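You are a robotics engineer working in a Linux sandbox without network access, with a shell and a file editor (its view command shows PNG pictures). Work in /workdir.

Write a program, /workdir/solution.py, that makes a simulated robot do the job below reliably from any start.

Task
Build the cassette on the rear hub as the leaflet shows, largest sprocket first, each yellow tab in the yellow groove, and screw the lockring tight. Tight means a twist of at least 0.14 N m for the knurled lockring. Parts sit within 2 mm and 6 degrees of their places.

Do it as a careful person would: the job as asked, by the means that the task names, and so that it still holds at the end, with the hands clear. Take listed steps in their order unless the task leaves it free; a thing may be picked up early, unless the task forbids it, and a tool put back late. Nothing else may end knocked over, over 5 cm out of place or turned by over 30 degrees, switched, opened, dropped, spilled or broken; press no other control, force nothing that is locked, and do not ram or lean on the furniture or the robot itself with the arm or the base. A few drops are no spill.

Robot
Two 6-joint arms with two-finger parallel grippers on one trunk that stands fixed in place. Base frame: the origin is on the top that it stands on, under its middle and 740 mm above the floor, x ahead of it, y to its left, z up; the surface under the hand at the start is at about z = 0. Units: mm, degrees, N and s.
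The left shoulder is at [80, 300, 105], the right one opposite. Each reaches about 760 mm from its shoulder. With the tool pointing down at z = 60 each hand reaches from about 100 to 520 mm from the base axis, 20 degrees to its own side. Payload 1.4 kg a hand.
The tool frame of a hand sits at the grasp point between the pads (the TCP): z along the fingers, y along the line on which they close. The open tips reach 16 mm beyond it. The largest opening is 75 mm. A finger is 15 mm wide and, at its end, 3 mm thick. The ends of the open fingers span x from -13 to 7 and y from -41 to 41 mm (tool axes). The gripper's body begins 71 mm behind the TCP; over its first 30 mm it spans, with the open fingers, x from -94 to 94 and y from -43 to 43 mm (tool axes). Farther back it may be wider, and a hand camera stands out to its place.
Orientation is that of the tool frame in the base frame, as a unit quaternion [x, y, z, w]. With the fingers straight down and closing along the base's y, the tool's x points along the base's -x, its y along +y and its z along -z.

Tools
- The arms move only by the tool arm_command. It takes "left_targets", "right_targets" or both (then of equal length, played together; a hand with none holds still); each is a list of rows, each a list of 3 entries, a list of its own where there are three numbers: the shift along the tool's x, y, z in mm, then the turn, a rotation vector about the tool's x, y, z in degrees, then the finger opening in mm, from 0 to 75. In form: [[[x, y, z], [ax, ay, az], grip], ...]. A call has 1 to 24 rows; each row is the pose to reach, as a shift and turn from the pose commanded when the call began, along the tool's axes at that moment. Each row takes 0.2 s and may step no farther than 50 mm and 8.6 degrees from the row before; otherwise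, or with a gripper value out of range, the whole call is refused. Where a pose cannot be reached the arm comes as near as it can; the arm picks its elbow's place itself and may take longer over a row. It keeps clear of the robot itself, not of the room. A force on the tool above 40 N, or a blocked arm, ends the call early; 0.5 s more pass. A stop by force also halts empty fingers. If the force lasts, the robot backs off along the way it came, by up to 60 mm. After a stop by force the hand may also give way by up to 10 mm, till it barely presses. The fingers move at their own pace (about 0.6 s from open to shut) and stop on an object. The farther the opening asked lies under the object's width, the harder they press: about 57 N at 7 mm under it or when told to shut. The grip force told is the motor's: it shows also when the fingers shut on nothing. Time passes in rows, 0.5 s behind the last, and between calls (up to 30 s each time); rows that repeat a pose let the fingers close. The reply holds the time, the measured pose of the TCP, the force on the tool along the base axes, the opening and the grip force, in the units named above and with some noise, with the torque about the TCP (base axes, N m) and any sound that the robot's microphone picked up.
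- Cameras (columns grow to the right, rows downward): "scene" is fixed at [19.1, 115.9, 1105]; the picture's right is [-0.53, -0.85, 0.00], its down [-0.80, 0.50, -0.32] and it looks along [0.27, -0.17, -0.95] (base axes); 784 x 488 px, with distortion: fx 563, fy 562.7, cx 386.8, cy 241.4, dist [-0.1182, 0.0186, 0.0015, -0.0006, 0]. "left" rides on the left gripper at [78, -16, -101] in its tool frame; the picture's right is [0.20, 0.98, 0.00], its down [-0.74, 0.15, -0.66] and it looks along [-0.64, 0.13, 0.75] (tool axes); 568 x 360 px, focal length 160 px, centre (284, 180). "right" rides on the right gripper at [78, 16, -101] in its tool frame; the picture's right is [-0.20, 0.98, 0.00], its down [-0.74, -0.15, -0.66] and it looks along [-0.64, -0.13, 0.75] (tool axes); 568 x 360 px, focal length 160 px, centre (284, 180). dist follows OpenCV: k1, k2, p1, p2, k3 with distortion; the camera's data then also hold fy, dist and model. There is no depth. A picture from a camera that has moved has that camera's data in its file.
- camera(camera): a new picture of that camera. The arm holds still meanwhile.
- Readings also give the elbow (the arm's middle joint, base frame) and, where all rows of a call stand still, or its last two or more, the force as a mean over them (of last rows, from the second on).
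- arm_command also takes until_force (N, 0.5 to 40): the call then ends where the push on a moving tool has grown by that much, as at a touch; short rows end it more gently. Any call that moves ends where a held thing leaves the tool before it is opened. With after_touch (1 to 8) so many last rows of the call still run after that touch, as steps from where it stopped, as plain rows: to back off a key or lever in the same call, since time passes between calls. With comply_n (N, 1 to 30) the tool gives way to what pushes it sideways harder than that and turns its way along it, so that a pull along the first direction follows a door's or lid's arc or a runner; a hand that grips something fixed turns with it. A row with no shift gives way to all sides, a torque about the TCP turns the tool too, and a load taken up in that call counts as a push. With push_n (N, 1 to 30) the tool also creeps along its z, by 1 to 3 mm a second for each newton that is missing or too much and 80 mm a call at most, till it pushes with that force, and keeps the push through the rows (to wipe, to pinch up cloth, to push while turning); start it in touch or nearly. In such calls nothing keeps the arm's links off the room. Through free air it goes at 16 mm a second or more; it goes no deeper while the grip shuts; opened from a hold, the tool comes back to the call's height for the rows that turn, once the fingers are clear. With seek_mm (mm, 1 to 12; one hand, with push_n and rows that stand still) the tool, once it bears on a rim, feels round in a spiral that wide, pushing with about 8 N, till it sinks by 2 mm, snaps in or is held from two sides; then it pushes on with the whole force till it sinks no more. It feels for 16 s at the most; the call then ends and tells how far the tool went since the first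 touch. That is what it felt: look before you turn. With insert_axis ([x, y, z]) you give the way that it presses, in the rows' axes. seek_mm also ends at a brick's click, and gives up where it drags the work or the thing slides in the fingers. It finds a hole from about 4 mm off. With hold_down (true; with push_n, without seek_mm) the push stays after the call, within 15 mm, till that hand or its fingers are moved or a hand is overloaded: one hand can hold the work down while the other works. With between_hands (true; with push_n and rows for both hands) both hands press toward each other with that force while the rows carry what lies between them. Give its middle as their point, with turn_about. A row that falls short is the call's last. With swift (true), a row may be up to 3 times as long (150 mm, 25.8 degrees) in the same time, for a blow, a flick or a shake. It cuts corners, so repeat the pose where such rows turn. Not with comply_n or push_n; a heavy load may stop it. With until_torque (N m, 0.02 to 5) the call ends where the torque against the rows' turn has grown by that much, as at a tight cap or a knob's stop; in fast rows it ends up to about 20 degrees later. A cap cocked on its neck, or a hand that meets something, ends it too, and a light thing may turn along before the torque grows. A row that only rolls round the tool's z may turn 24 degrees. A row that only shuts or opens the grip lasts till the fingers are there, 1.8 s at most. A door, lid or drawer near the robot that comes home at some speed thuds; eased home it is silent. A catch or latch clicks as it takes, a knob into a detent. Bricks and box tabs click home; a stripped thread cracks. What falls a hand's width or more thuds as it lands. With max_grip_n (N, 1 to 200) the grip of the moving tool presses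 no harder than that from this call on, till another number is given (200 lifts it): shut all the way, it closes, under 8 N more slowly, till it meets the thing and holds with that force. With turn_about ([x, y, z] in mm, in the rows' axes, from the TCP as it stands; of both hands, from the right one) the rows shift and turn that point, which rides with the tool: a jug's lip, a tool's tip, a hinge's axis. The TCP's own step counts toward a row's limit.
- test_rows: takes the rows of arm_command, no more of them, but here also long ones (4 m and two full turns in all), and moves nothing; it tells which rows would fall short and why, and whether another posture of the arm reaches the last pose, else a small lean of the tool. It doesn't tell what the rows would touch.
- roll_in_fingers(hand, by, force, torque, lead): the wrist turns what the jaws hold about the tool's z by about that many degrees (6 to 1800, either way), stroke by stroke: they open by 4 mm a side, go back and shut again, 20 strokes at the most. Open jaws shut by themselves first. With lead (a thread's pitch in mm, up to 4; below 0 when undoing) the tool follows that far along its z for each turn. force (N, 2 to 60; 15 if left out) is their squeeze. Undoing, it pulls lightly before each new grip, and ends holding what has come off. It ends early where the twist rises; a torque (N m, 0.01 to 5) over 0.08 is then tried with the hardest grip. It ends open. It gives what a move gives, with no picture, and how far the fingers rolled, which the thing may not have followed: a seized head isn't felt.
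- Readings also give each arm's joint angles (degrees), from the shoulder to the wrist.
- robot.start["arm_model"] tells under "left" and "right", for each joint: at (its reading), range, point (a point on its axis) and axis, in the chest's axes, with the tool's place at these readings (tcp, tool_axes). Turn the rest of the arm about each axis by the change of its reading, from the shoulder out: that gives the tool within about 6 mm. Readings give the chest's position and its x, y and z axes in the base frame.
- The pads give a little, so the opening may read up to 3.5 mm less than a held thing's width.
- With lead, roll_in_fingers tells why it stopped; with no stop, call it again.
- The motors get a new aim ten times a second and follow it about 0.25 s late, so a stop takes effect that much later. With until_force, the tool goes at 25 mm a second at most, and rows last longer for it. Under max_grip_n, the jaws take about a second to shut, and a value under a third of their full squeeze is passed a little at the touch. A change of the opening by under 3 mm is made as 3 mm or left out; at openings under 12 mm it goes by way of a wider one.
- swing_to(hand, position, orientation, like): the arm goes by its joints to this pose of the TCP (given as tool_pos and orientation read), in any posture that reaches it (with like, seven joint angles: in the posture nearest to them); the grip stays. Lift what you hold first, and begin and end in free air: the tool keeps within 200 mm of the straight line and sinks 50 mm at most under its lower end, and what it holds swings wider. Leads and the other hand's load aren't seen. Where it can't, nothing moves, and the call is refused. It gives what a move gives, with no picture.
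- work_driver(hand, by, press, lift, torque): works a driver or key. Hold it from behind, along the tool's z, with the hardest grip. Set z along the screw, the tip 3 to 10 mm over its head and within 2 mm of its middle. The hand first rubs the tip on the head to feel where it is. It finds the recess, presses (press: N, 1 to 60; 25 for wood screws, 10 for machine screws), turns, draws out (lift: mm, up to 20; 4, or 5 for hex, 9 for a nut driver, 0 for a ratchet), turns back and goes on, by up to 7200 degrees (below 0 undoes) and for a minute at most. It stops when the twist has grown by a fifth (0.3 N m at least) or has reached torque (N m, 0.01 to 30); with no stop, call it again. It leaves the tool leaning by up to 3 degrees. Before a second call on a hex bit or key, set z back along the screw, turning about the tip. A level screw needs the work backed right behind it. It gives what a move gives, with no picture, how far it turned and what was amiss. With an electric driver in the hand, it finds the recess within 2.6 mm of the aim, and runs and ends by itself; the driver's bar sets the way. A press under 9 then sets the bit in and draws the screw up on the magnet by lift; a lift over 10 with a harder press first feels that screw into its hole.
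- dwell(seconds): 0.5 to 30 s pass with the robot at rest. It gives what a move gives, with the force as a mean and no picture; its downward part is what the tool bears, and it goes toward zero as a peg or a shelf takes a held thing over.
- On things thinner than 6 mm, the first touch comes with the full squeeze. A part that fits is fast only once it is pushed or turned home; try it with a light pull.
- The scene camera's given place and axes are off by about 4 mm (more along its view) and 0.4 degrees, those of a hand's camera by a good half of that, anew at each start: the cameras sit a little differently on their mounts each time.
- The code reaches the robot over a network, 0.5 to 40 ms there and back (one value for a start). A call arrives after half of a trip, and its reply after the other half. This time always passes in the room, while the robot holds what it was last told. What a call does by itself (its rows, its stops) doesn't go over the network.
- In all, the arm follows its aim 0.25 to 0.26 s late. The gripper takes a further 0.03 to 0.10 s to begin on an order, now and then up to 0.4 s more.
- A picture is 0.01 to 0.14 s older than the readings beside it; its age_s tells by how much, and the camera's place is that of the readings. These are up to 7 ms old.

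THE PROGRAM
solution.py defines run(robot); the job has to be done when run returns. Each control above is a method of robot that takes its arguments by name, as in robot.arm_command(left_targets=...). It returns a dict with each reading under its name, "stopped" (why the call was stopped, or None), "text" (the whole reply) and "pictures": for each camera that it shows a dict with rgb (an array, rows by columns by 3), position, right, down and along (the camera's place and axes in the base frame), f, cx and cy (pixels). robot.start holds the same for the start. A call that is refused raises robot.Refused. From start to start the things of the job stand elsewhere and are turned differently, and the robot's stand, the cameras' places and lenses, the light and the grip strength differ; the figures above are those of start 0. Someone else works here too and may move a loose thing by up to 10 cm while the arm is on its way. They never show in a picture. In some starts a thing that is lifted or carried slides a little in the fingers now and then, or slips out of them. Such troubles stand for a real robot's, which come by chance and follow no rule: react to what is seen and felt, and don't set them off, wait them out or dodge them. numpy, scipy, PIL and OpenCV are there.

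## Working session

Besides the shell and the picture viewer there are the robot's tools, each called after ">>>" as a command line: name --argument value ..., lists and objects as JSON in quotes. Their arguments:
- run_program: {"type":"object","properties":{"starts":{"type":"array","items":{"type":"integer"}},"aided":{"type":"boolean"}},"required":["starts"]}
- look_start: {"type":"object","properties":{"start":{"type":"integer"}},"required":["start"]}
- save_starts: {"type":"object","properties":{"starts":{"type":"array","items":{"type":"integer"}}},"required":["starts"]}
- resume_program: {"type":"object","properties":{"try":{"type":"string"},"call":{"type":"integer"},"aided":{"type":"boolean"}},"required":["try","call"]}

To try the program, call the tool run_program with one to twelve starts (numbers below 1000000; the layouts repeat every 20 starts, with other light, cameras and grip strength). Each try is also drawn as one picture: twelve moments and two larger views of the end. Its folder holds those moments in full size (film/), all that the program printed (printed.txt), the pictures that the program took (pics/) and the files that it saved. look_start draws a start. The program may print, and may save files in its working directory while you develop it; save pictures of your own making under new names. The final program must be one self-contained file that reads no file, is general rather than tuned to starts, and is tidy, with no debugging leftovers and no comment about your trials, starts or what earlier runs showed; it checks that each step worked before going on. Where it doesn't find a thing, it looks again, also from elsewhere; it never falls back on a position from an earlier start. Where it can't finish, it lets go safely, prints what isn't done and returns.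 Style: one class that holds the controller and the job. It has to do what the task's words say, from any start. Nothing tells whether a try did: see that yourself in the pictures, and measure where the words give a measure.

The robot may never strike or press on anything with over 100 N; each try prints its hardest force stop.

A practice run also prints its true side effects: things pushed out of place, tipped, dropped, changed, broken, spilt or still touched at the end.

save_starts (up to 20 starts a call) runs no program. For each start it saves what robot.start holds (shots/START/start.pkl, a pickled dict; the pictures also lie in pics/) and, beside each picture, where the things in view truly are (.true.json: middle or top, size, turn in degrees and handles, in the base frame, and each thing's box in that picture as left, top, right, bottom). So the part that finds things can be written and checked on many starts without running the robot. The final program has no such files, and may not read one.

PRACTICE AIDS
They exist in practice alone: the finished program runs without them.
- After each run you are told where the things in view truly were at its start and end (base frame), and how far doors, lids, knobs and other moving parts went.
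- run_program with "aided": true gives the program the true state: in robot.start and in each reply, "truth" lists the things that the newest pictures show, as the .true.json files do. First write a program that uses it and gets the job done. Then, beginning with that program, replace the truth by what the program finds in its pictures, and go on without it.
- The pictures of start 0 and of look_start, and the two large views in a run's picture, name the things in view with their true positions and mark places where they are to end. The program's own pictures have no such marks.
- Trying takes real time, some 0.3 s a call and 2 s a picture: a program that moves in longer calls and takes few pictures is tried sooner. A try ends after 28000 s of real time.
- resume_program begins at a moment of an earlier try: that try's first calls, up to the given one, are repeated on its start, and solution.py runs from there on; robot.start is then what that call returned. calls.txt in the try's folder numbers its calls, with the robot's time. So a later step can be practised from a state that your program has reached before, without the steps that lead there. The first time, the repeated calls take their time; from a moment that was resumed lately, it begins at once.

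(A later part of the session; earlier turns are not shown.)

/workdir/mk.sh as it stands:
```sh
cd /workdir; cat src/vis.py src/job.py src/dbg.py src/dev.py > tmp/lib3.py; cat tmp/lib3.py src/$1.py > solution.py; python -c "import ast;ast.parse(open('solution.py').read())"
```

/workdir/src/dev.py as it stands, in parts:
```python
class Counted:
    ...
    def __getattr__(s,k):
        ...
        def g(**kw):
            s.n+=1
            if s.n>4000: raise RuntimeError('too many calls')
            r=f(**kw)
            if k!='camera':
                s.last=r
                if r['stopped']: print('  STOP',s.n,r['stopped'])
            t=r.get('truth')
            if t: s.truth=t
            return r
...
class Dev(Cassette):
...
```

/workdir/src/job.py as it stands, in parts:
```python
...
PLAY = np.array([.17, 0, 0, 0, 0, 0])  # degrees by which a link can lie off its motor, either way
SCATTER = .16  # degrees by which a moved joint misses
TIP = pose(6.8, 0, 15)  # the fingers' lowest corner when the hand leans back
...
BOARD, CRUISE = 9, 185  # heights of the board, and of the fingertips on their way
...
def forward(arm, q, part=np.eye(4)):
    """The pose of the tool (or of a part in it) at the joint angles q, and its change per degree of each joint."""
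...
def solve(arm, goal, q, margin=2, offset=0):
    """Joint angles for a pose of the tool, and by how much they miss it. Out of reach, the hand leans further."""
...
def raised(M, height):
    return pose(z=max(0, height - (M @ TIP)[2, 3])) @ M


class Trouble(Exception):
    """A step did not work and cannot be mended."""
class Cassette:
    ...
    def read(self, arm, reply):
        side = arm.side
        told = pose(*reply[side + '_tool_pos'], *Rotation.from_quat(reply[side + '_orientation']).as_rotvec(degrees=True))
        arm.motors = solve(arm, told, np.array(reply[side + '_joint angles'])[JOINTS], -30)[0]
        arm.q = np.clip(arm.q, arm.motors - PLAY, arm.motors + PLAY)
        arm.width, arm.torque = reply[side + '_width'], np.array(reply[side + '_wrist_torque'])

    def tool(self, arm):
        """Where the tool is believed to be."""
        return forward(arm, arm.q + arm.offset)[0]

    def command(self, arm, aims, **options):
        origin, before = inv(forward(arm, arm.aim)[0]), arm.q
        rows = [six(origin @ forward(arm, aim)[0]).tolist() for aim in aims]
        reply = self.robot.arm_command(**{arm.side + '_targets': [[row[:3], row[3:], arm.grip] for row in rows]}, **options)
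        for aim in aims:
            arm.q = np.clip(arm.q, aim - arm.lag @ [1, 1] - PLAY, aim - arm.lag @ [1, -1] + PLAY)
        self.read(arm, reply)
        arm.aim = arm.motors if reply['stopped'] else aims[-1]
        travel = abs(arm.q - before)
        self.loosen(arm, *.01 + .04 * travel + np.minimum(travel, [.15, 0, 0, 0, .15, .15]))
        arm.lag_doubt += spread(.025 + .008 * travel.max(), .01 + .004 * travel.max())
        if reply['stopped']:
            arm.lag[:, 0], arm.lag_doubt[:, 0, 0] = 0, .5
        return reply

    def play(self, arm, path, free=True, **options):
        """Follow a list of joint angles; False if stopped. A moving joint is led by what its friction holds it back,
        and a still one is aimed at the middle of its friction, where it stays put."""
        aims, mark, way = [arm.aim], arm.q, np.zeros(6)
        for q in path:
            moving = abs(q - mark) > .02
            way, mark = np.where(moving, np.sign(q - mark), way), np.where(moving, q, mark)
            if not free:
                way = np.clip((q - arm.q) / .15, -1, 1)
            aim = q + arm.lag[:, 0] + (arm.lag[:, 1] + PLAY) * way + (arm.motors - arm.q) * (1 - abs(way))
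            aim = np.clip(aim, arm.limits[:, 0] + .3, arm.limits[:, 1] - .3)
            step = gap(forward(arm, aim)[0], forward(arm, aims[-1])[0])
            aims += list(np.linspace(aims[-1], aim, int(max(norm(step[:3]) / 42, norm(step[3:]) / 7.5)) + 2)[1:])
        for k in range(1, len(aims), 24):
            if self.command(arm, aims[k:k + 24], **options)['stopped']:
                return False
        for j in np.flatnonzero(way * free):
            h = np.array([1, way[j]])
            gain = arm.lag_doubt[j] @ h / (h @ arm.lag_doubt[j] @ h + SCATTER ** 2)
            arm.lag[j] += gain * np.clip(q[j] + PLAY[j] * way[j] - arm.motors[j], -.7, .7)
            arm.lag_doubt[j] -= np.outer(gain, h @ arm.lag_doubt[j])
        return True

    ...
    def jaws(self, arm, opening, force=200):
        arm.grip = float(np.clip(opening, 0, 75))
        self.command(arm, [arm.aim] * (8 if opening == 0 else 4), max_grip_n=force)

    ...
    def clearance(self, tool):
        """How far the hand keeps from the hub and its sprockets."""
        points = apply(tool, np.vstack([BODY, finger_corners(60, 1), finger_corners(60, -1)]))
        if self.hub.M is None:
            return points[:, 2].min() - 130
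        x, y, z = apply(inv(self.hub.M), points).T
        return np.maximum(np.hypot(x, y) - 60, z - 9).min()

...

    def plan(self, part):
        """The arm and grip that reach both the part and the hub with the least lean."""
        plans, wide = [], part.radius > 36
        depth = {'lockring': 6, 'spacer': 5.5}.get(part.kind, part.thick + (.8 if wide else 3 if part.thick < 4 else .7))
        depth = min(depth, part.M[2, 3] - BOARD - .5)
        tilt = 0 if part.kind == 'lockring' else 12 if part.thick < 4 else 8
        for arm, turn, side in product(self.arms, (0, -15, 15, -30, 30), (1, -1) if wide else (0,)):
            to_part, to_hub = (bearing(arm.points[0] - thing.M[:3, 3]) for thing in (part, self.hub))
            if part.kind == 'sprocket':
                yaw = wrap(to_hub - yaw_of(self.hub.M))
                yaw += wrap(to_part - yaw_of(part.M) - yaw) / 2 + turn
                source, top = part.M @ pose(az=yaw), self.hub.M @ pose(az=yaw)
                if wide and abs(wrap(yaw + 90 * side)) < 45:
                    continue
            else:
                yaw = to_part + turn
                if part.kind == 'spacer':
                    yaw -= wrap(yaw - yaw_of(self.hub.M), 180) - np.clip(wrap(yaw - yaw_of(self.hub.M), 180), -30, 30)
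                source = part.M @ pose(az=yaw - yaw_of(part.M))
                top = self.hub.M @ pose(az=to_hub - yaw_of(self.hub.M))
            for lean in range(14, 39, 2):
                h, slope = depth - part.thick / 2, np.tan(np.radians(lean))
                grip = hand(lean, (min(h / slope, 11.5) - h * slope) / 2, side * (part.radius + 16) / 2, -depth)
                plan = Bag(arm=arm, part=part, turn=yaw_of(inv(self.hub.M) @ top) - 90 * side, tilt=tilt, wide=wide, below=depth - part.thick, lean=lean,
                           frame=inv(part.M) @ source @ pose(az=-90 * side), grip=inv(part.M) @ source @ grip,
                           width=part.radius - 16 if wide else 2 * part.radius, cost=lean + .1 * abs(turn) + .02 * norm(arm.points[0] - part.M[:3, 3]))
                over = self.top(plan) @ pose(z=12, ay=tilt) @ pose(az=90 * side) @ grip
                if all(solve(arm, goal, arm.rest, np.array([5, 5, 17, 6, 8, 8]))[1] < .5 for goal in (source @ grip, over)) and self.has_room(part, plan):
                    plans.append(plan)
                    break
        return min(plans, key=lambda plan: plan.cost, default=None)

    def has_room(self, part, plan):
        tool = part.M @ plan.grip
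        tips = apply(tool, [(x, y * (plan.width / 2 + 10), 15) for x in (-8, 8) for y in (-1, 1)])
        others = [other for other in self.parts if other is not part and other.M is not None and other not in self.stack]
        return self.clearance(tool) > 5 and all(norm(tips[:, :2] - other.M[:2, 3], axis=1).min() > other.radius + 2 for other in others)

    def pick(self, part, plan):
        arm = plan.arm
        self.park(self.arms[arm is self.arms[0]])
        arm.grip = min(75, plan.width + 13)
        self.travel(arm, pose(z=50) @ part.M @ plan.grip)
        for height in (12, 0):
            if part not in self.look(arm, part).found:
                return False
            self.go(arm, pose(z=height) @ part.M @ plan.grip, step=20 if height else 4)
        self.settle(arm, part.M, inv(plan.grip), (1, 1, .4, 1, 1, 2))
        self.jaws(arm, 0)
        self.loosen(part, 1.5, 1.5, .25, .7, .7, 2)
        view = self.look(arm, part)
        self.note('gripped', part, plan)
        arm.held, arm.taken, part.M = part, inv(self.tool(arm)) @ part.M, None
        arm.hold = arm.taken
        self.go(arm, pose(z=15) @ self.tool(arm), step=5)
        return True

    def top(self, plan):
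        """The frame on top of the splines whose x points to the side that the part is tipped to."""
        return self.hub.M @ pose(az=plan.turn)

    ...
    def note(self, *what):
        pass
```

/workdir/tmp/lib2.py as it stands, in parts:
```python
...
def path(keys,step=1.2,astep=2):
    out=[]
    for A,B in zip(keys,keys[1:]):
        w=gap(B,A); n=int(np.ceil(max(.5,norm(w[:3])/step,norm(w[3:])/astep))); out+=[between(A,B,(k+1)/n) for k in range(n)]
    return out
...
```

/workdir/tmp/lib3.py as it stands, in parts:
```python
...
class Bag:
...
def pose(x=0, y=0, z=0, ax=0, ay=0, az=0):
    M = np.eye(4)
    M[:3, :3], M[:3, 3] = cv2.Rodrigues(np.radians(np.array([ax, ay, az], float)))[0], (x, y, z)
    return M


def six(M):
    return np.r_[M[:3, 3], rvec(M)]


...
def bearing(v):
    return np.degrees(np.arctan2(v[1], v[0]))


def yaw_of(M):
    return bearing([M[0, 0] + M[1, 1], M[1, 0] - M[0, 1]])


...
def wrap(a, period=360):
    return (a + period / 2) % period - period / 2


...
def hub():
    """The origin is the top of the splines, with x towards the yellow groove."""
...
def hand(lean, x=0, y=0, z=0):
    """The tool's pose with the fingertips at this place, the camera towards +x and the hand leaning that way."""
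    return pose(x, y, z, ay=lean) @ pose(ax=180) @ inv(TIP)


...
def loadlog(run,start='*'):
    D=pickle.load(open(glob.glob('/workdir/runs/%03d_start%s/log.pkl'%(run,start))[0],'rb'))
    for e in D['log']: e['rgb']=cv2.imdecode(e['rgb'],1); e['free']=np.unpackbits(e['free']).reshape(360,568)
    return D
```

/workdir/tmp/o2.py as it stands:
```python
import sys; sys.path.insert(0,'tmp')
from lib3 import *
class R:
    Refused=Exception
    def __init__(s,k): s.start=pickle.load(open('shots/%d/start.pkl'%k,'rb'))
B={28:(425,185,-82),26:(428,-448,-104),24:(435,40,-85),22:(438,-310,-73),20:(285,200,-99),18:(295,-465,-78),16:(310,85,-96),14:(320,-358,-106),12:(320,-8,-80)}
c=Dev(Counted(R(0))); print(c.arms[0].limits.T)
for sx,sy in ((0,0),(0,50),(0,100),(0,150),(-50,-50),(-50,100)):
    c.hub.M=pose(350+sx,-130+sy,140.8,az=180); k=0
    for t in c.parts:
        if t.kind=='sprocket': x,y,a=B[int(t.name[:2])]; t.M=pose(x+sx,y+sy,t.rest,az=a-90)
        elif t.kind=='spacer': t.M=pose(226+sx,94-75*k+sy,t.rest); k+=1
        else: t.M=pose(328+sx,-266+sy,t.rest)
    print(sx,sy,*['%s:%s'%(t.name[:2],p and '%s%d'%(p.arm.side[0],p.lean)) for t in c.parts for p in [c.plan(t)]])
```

>>> resume_program --try "runs/027_start2" --call 66 --aided true

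```text
start 2: the program ran to its end; ended at 121 s after 94 calls; force stops 0; side effects: none; picture: runs/028_start2/film.png
truly, at the start (base frame, mm): twenty eight tooth sprocket middle [425.0, 335.0, 17.0], turned -82.0 degrees; cassette spacer middle [226.0, 244.0, 17.0], turned -90.0 degrees; twenty six tooth sprocket middle [428.0, -298.0, 17.0], turned -104.0 degrees; cassette spacer middle [226.0, 169.0, 17.0], turned -90.0 degrees; twenty four tooth sprocket middle [435.0, 190.0, 17.0], turned -85.0 degrees; cassette spacer middle [226.0, 94.0, 17.0], turned -90.0 degrees; twenty two tooth sprocket middle [438.0, -160.0, 17.0], turned -73.0 degrees; cassette spacer middle [226.0, 19.0, 17.0], turned -90.0 degrees; twenty tooth sprocket middle [285.0, 350.0, 17.0], turned -99.0 degrees; cassette spacer middle [226.0, -56.0, 17.0], turned -90.0 degrees; eighteen tooth sprocket middle [295.0, -315.0, 17.0], turned -78.0 degrees; cassette spacer middle [226.0, -131.0, 17.0], turned -90.0 degrees; sixteen tooth sprocket middle [310.0, 235.0, 17.0], turned -96.0 degrees; cassette spacer middle [226.0, -206.0, 17.0], turned -90.0 degrees; fourteen tooth sprocket middle [320.0, -208.0, 17.0], turned -106.0 degrees; twelve tooth sprocket middle [320.0, 142.0, 18.0], turned -80.0 degrees
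truly, at the end (base frame, mm): twenty eight tooth sprocket middle [350.0, 20.0, 106.0], turned -90.0 degrees; cassette spacer middle [226.0, 244.0, 17.0], turned -90.0 degrees; twenty six tooth sprocket middle [428.0, -298.0, 17.0], turned -104.0 degrees; cassette spacer middle [226.0, 169.0, 17.0], turned -90.0 degrees; twenty four tooth sprocket middle [435.0, 190.0, 17.0], turned -85.0 degrees; cassette spacer middle [226.0, 94.0, 17.0], turned -90.0 degrees; twenty two tooth sprocket middle [438.0, -160.0, 17.0], turned -73.0 degrees; cassette spacer middle [226.0, 19.0, 17.0], turned -90.0 degrees; twenty tooth sprocket middle [285.0, 350.0, 17.0], turned -99.0 degrees; cassette spacer middle [226.0, -56.0, 17.0], turned -90.0 degrees; eighteen tooth sprocket middle [295.0, -315.0, 17.0], turned -78.0 degrees; cassette spacer middle [226.0, -131.0, 17.0], turned -90.0 degrees; sixteen tooth sprocket middle [310.0, 235.0, 17.0], turned -96.0 degrees; cassette spacer middle [226.0, -206.0, 17.0], turned -90.0 degrees; fourteen tooth sprocket middle [320.0, -208.0, 17.0], turned -106.0 degrees; twelve tooth sprocket middle [320.0, 142.0, 18.0], turned -80.0 degrees
'foot_top_z': [16.0, 18.0]}, {'name': 'cassette spacer', 'centre': [226.0, -56.0, 17.0], 'size': [40.0, 41.0, 3.0], 'yaw': -90.0, 'tilt': 0, 'foot_top_z': [16.0, 19.0]}, {'name': 'eighteen tooth sprocket', 'centre': [295.0, -315.0, 17.0], 'size': [76.0, 78.0, 2.0], 'yaw': -78.0, 'tilt': 0, 'foot_top_z': [16.0, 18.0]}, {'name': 'cassette spacer', 'centre': [226.0, -131.0, 17.0], 'size': [40.0, 41.0, 3.0], 'yaw': -90.0, 'tilt': 0, 'foot_top_z': [16.0, 19.0]}, {'name': 'sixteen tooth sprocket', 'centre': [310.0, 235.0, 17.0], 'size': [68.0, 70.0, 2.0], 'yaw': -96.0, 'tilt': 0, 'foot_top_z': [16.0, 18.0]},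 {'name': 'cassette spacer', 'centre': [226.0, -206.0, 17.0], 'size': [40.0, 41.0, 3.0], 'yaw': -90.0, 'tilt': 0, 'foot_top_z': [16.0, 19.0]}, {'name': 'fourteen tooth sprocket', 'centre': [320.0, -208.0, 17.0], 'size': [61.0, 61.0, 2.0], 'yaw': -106.0, 'tilt': 0, 'foot_top_z': [16.0, 18.0]}, {'name': 'twelve tooth sprocket', 'centre': [320.0, 142.0, 18.0], 'size': [53.0, 53.0, 4.0], 'yaw': -80.0, 'tilt': 0, 'foot_top_z': [16.0, 20.0]}], 'pictures': {}}
13 0 X141 .135 .129 .122 .115 .108
13 7 X145 X140 .135 .129 .122 .115
13 14 X149 X145 .140 .135 .129 .122
13 22 X154 X151 X147 .142 .137 .131
13 30 X158 X156 X153 .149 .145 .139
70 0 .130 .125 .119 .113 .106 .98
70 7 X133 .129 .124 .118 .112 .105
70 14 X137 .133 .129 .124 .119 .112
70 22 X141 X138 .135 .131 .126 .121
70 30 X145 X143 X141 .138 .134 .129
185 0 X109 X103 X97 X91 X85 X78
185 7 X109 X103 .97 .91 .85 .78
185 14 .109 .104 .100 .96 .90 .84
185 22 .110 .109 .106 .102 .98 .93
185 30 .115 .113 .112 .109 .106 .101
clock: 120.9
left_tool_pos: [244.7, 251.0, 46.8]
left_orientation: [0.137, 0.982, -0.026, 0.13]
left_ft_force: [0.9, -0.5, 0.7]
left_wrist_torque: [-0.01, -0.01, 0.0]
left_width: 50.8
left_finger_force: 0.1
left_joint angles: [14.0, -20.9, 0.0, 138.8, 46.9, 88.6, -1.7]
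left_elbow: [-12.0, 318.1, 352.0]
left hand out of reach, approached as far as the arm can: row 4 (row 4: the arm would meet the robot's body; short by 12.0 mm and 2.0 degrees)
right_tool_pos: [240.2, -406.3, 194.8]
right_orientation: [0.28, 0.958, -0.002, 0.057]
right_ft_force: [0.2, -0.3, 1.6]
right_wrist_torque: [0.0, -0.01, 0.01]
right_width: 74.9
right_finger_force: 0.1
right_joint angles: [-31.8, -7.8, 0.0, 95.0, 86.4, 88.5, 0.8]
right_elbow: [47.1, -291.9, 367.1]
left joints allow a turn about the tool's z of: [130.0, -130.0]
chest position: [0.0, -0.1, 104.9]
chest axes: [[1.0, 0.0, 0.0], [0.0, 1.0, 0.0], [0.0, 0.0, 1.0]]
```

```bash
cd /workdir; cut -c1-420 runs/028_start2/printed.txt | head -3; cat > tmp/k2.py <<'E'
import sys; sys.path.insert(0,'tmp')
from lib3 import *
D=loadlog(28,2); arm=Bag(**D['arms'][0]); print(arm.points)
rows="""13 0 X141 .135 .129 .122 .115 .108
13 7 X145 X140 .135 .129 .122 .115
13 14 X149 X145 .140 .135 .129 .122
13 22 X154 X151 X147 .142 .137 .131
13 30 X158 X156 X153 .149 .145 .139
70 0 .130 .125 .119 .113 .106 .98
70 7 X133 .129 .124 .118 .112 .105
70 14 X137 .133 .129 .124 .119 .112
70 22 X141 X138 .135 .131 .126 .121
70 30 X145 X143 X141 .138 .134 .129""".split('\n')
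for r in rows:
    r=r.split(); z,lean=int(r[0]),int(r[1])
    print(z,lean,*['%s(%d,%d)'%(m[0],*(pose(60+R,300,az=180)@hand(lean,z=z)@pose(78,0,-101))[[0,2],3]-[60,0]) for R,m in zip((130,160,190,220,250,280),r[2:])])
E
python tmp/k2.py
```

```text
{'stopped': None, 'text': "left hand would fall short: row 1 (row 1: the arm would meet the robot's body; short by 23.0 mm and 4.0 degrees; no clear posture reaches the last pose from here; it does with the tool turned by [-6.0, 13.0, -3.0] degrees about the base axes)", 'left hand would fall short': "row 1 (row 1: the arm would meet the robot's body; short by 23.0 mm and 4.0 degrees; no clear posture reaches the las
{'stopped': None, 'text': 'every row is in reach', 'every row is in reach': '', 'truth': [{'name': 'twenty eight tooth sprocket', 'centre': [350.0, 20.0, 106.0], 'size': [116.0, 118.0, 2.0], 'yaw': -90.0, 'tilt': 0, 'foot_top_z': [105.0, 107.0]}, {'name': 'cassette spacer', 'centre': [226.0, 244.0, 17.0], 'size': [40.0, 41.0, 3.0], 'yaw': -90.0, 'tilt': 0, 'foot_top_z': [16.0, 19.0]}, {'name': 'twenty six tooth sproc
13 0 X141 .135 .129 .122 .115 .108Traceback (most recent call last):
  File "/workdir/tmp/k2.py", line 3, in <module>
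    D=loadlog(28,2); arm=Bag(**D['arms'][0]); print(arm.points)
  File "/workdir/tmp/lib3.py", line 869, in loadlog
    D=pickle.load(open(glob.glob('/workdir/runs/%03d_start%s/log.pkl'%(run,start))[0],'rb'))
                       ~~~~~~~~~~~~~~~~~~~~~~~~~~~~~~~~~~~~~~~~~~~~~~~~~~~~~~~~~~~^^^
IndexError: list index out of range
```

```bash
cd /workdir
python - <<'E'
s=open('src/job.py').read()
s=s.replace("""        arm.aim = arm.motors if reply['stopped'] else aims[-1]
""","""        cut = reply['stopped'] or 'out of reach' in reply['text']
        arm.aim = arm.motors if cut else aims[-1]
""").replace("""        if reply['stopped']:
            arm.lag[:, 0], arm.lag_doubt[:, 0, 0] = 0, .5
        return reply
""","""        if cut:
            arm.lag[:, 0], arm.lag_doubt[:, 0, 0] = 0, .5
        return not cut
""").replace("if self.command(arm, aims[k:k + 24], **options)['stopped']:","if not self.command(arm, aims[k:k + 24], **options):")
a=s.index("    def plan("); b=s.index("    def has_room(")
s=s[:a]+'''    def plan(self, part):
        """The arm and grip that reach both the part and the hub with the least lean. A part that is too wide for
        the jaws is taken between its bore and its rim, with the fingertips hardly showing below it."""
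        plans, wide = [], part.radius > 36
        depth = part.thick + (.8 if wide else 2.5 if part.thick < 4 else .5 if part.kind == 'sprocket' else -.5)
        depth = min(depth, part.M[2, 3] - BOARD - .5)
        tilt = 0 if part.kind == 'lockring' else 12 if part.thick < 4 else 8
        for arm, turn, side in product(self.arms, range(-48, 49, 16), (1, -1) if wide else (0,)):
            to_part, to_hub = (bearing(arm.points[0] - thing.M[:3, 3]) for thing in (part, self.hub))
            to_hub = wrap(to_hub - yaw_of(self.hub.M))
            if part.kind == 'sprocket':
                yaw = at_hub = to_hub + wrap(to_part - yaw_of(part.M) - to_hub) / 2 + turn
                if wide and abs(wrap(yaw + 90 * side)) < 45:
                    continue
            else:
                yaw, at_hub = turn - yaw_of(part.M) + (yaw_of(self.hub.M) if part.kind == 'spacer' else to_part), to_hub
            askew = abs(wrap(yaw + yaw_of(part.M) - to_part)) + abs(at_hub - to_hub)
            for lean in (14, 10, *range(16, 39, 2)):
                h, slope = depth - part.thick / 2, np.tan(np.radians(lean))
                grip = hand(lean, (min(h / slope, 11.5) - h * slope) / 2, side * (part.radius + 16) / 2, -depth)
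                plan = Bag(arm=arm, part=part, wide=wide, tilt=tilt, below=depth - part.thick, lean=lean, turn=at_hub - 90 * side,
                           frame=pose(az=yaw - 90 * side), grip=pose(az=yaw) @ grip, width=part.radius - 16 if wide else 2 * part.radius,
                           cost=abs(lean - 14) + .05 * askew + .02 * norm(arm.points[0] - part.M[:3, 3]))
                goals = part.M @ plan.grip, self.top(plan) @ pose(z=12, ay=tilt) @ pose(az=90 * side) @ grip
                if self.has_room(part, plan) and all(solve(arm, goal, arm.rest, MARGIN)[1] < .5 for goal in goals):
                    plans.append(plan)
                    break
        return next((plan for plan in sorted(plans, key=lambda plan: plan.cost)[:12] if self.allowed(plan)), None)

    def allowed(self, plan):
        """Whether the robot lets the hand come this near to its own body."""
        arm, goal = plan.arm, plan.part.M @ plan.grip
        inwards = (arm.points[0] - goal[:3, 3]) * [1, 1, 0]
        goals = raised(self.tool(arm), CRUISE), raised(goal, CRUISE), pose(*8 * inwards / norm(inwards) - [0, 0, 5]) @ goal
        origin = inv(forward(arm, arm.aim)[0])
        rows = [six(origin @ forward(arm, solve(arm, goal, arm.rest, offset=arm.offset)[0])[0]).tolist() for goal in goals]
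        text = self.robot.test_rows(**{arm.side + '_targets': [[row[:3], row[3:], 60] for row in rows]})['text']
        self.note('test', plan.part, text[:200]) if 'fall short' in text else 0
        return 'row 3' not in text

'''+s[b:]
s=s.replace("""        return self.clearance(tool) > 5 and all(""","""        if self.clearance(tool) < 5 or norm((tool @ plan.arm.mount)[:2, 3] - plan.arm.points[0, :2]) < 105:
            return False
        return all(""")
s=s.replace("SCATTER = .16","MARGIN = np.array([5, 5, 17, 6, 8, 8])  # degrees that a plan keeps from the joints' limits\nSCATTER = .16")
s=s.replace("""        self.jaws(arm, 0)
        self.loosen""","""        self.jaws(arm, 0)
        if abs(arm.width - plan.width + 1.2) > 3:
            raise Trouble('grip')
        self.loosen""")
open('src/job.py','w').write(s)
s=open('src/dev.py').read()
s=s.replace("""            if k!='camera':
                s.last=r
""","""            if k not in('camera','test_rows'):
                s.last=r
                if 'out of reach' in r['text']: print('  SHORT',s.n,[l for l in r['text'].split('\\n') if 'out of reach' in l][0][50:200])
""")
open('src/dev.py','w').write(s)
s=open('tmp/o2.py').read()
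s=s.replace("c=Dev(Counted(R(0)));","c=Dev(Counted(R(0))); c.allowed=lambda p:True;")
open('tmp/o2.py','w').write(s)
E
sh mk.sh y2; time python tmp/o2.py
```

```text
[[-148.  -88.   30.  -88.    2. -118.]
 [ 173.  118.  175.   88.  178.  118.]]
0 0 28:l34 sp:r14 26:r14 sp:r14 24:r16 sp:r14 22:r14 sp:r22 20:r24 sp:r14 18:r14 sp:r14 16:r14 sp:r14 14:r14 12:r14 lo:r14
0 50 28:l26 sp:l14 26:r14 sp:l14 24:r20 sp:r14 22:r14 sp:r22 20:l24 sp:r14 18:r14 sp:r14 16:l14 sp:r14 14:r14 12:r14 lo:r14
0 100 28:l16 sp:l14 26:r14 sp:l14 24:l16 sp:l14 22:r14 sp:r22 20:l14 sp:r14 18:r14 sp:r14 16:l14 sp:r14 14:r14 12:l14 lo:r14
0 150 28:l14 sp:l14 26:r14 sp:l14 24:l14 sp:l14 22:r14 sp:l22 20:l14 sp:r14 18:r14 sp:r14 16:l14 sp:r14 14:r14 12:l14 lo:r16
-50 -50 28:r18 sp:r14 26:r14 sp:r14 24:r14 sp:r14 22:r14 sp:r22 20:r14 sp:r14 18:r14 sp:r18 16:r14 sp:r14 14:r14 12:r14 lo:r14
-50 100 28:l14 sp:l14 26:r14 sp:l14 24:l14 sp:l14 22:r14 sp:r22 20:l14 sp:r14 18:r14 sp:r14 16:l14 sp:r14 14:r14 12:l14 lo:r14
real	0m43.151s
user	0m42.631s
sys	0m0.158s
```

>>> run_program --starts '[2]' --aided true

```text
start 2: the program crashed; ended at 3 s after 1 calls; force stops 0; side effects: none; picture: runs/029_start2/film.png
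truly, at the start (base frame, mm): twenty eight tooth sprocket middle [425.0, 335.0, 17.0], turned -82.0 degrees; cassette spacer middle [226.0, 244.0, 17.0], turned -90.0 degrees; twenty six tooth sprocket middle [428.0, -298.0, 17.0], turned -104.0 degrees; cassette spacer middle [226.0, 169.0, 17.0], turned -90.0 degrees; twenty four tooth sprocket middle [435.0, 190.0, 17.0], turned -85.0 degrees; cassette spacer middle [226.0, 94.0, 17.0], turned -90.0 degrees; twenty two tooth sprocket middle [438.0, -160.0, 17.0], turned -73.0 degrees; cassette spacer middle [226.0, 19.0, 17.0], turned -90.0 degrees; twenty tooth sprocket middle [285.0, 350.0, 17.0], turned -99.0 degrees; cassette spacer middle [226.0, -56.0, 17.0], turned -90.0 degrees; eighteen tooth sprocket middle [295.0, -315.0, 17.0], turned -78.0 degrees; cassette spacer middle [226.0, -131.0, 17.0], turned -90.0 degrees; sixteen tooth sprocket middle [310.0, 235.0, 17.0], turned -96.0 degrees; cassette spacer middle [226.0, -206.0, 17.0], turned -90.0 degrees; fourteen tooth sprocket middle [320.0, -208.0, 17.0], turned -106.0 degrees; twelve tooth sprocket middle [320.0, 142.0, 18.0], turned -80.0 degrees
truly, at the end (base frame, mm): twenty eight tooth sprocket middle [425.0, 335.0, 17.0], turned -82.0 degrees; cassette spacer middle [226.0, 244.0, 17.0], turned -90.0 degrees; twenty six tooth sprocket middle [428.0, -298.0, 17.0], turned -104.0 degrees; cassette spacer middle [226.0, 169.0, 17.0], turned -90.0 degrees; twenty four tooth sprocket middle [435.0, 190.0, 17.0], turned -85.0 degrees; cassette spacer middle [226.0, 94.0, 17.0], turned -90.0 degrees; twenty two tooth sprocket middle [438.0, -160.0, 17.0], turned -73.0 degrees; cassette spacer middle [226.0, 19.0, 17.0], turned -90.0 degrees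; twenty tooth sprocket middle [285.0, 350.0, 17.0], turned -99.0 degrees; cassette spacer middle [226.0, -56.0, 17.0], turned -90.0 degrees; eighteen tooth sprocket middle [295.0, -315.0, 17.0], turned -78.0 degrees; cassette spacer middle [226.0, -131.0, 17.0], turned -90.0 degrees; sixteen tooth sprocket middle [310.0, 235.0, 17.0], turned -96.0 degrees; cassette spacer middle [226.0, -206.0, 17.0], turned -90.0 degrees; fourteen tooth sprocket middle [320.0, -208.0, 17.0], turned -106.0 degrees; twelve tooth sprocket middle [320.0, 142.0, 18.0], turned -80.0 degrees
Traceback (most recent call last):
  File "solution.py", line 889, in run
    try: c.build(); c.save('end')
         ~~~~~~~^^
  File "solution.py", line 773, in build
    self.find_all()
    ~~~~~~~~~~~~~^^
  File "solution.py", line 631, in find_all
    if not self.survey([self.hub], product((300, 230, 370), (-130, 130, -10, -280, 280)), CRUISE):
           ~~~~~~~~~~~^^^^^^^^^^^^^^^^^^^^^^^^^^^^^^^^^^^^^^^^^^^^^^^^^^^^^^^^^^^^^^^^^^^^^^^^^^^
  File "solution.py", line 624, in survey
    self.park(other)
    ~~~~~~~~~^^^^^^^
  File "solution.py", line 500, in park
    self.travel(arm, goal)
    ~~~~~~~~~~~^^^^^^^^^^^
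  File "solution.py", line 471, in travel
    return self.go(arm, *(raised(M, low if direct else CRUISE) for M in (here, goal)), goal)
           ~~~~~~~^^^^^^^^^^^^^^^^^^^^^^^^^^^^^^^^^^^^^^^^^^^^^^^^^^^^^^^^^^^^^^^^^^^^^^^^^^
  File "solution.py", line 464, in go
    return self.follow(arm, poses, **options)
           ~~~~~~~~~~~^^^^^^^^^^^^^^^^^^^^^^^
  File "solution.py", line 457, in follow
    return self.play(arm, path[1:], **options)
           ~~~~~~~~~^^^^^^^^^^^^^^^^^^^^^^^^^^
  File "solution.py", line 444, in play
    if not self.command(arm, aims[k:k + 24], **options):
           ~~~~~~~~~~~~^^^^^^^^^^^^^^^^^^^^^^^^^^^^^^^^
  File "solution.py", line 837, in command
    q=arm.motors; r=super().command(arm,aims,**o); s.moves.append((s.robot.n,arm.side,q,np.array(aims),arm.motors,arm.width,r[arm.side+'_ft_force'],arm.torque)); return r
                                                                                                                            ~^^^^^^^^^^^^^^^^^^^^^^
TypeError: 'bool' object is not subscriptable
```

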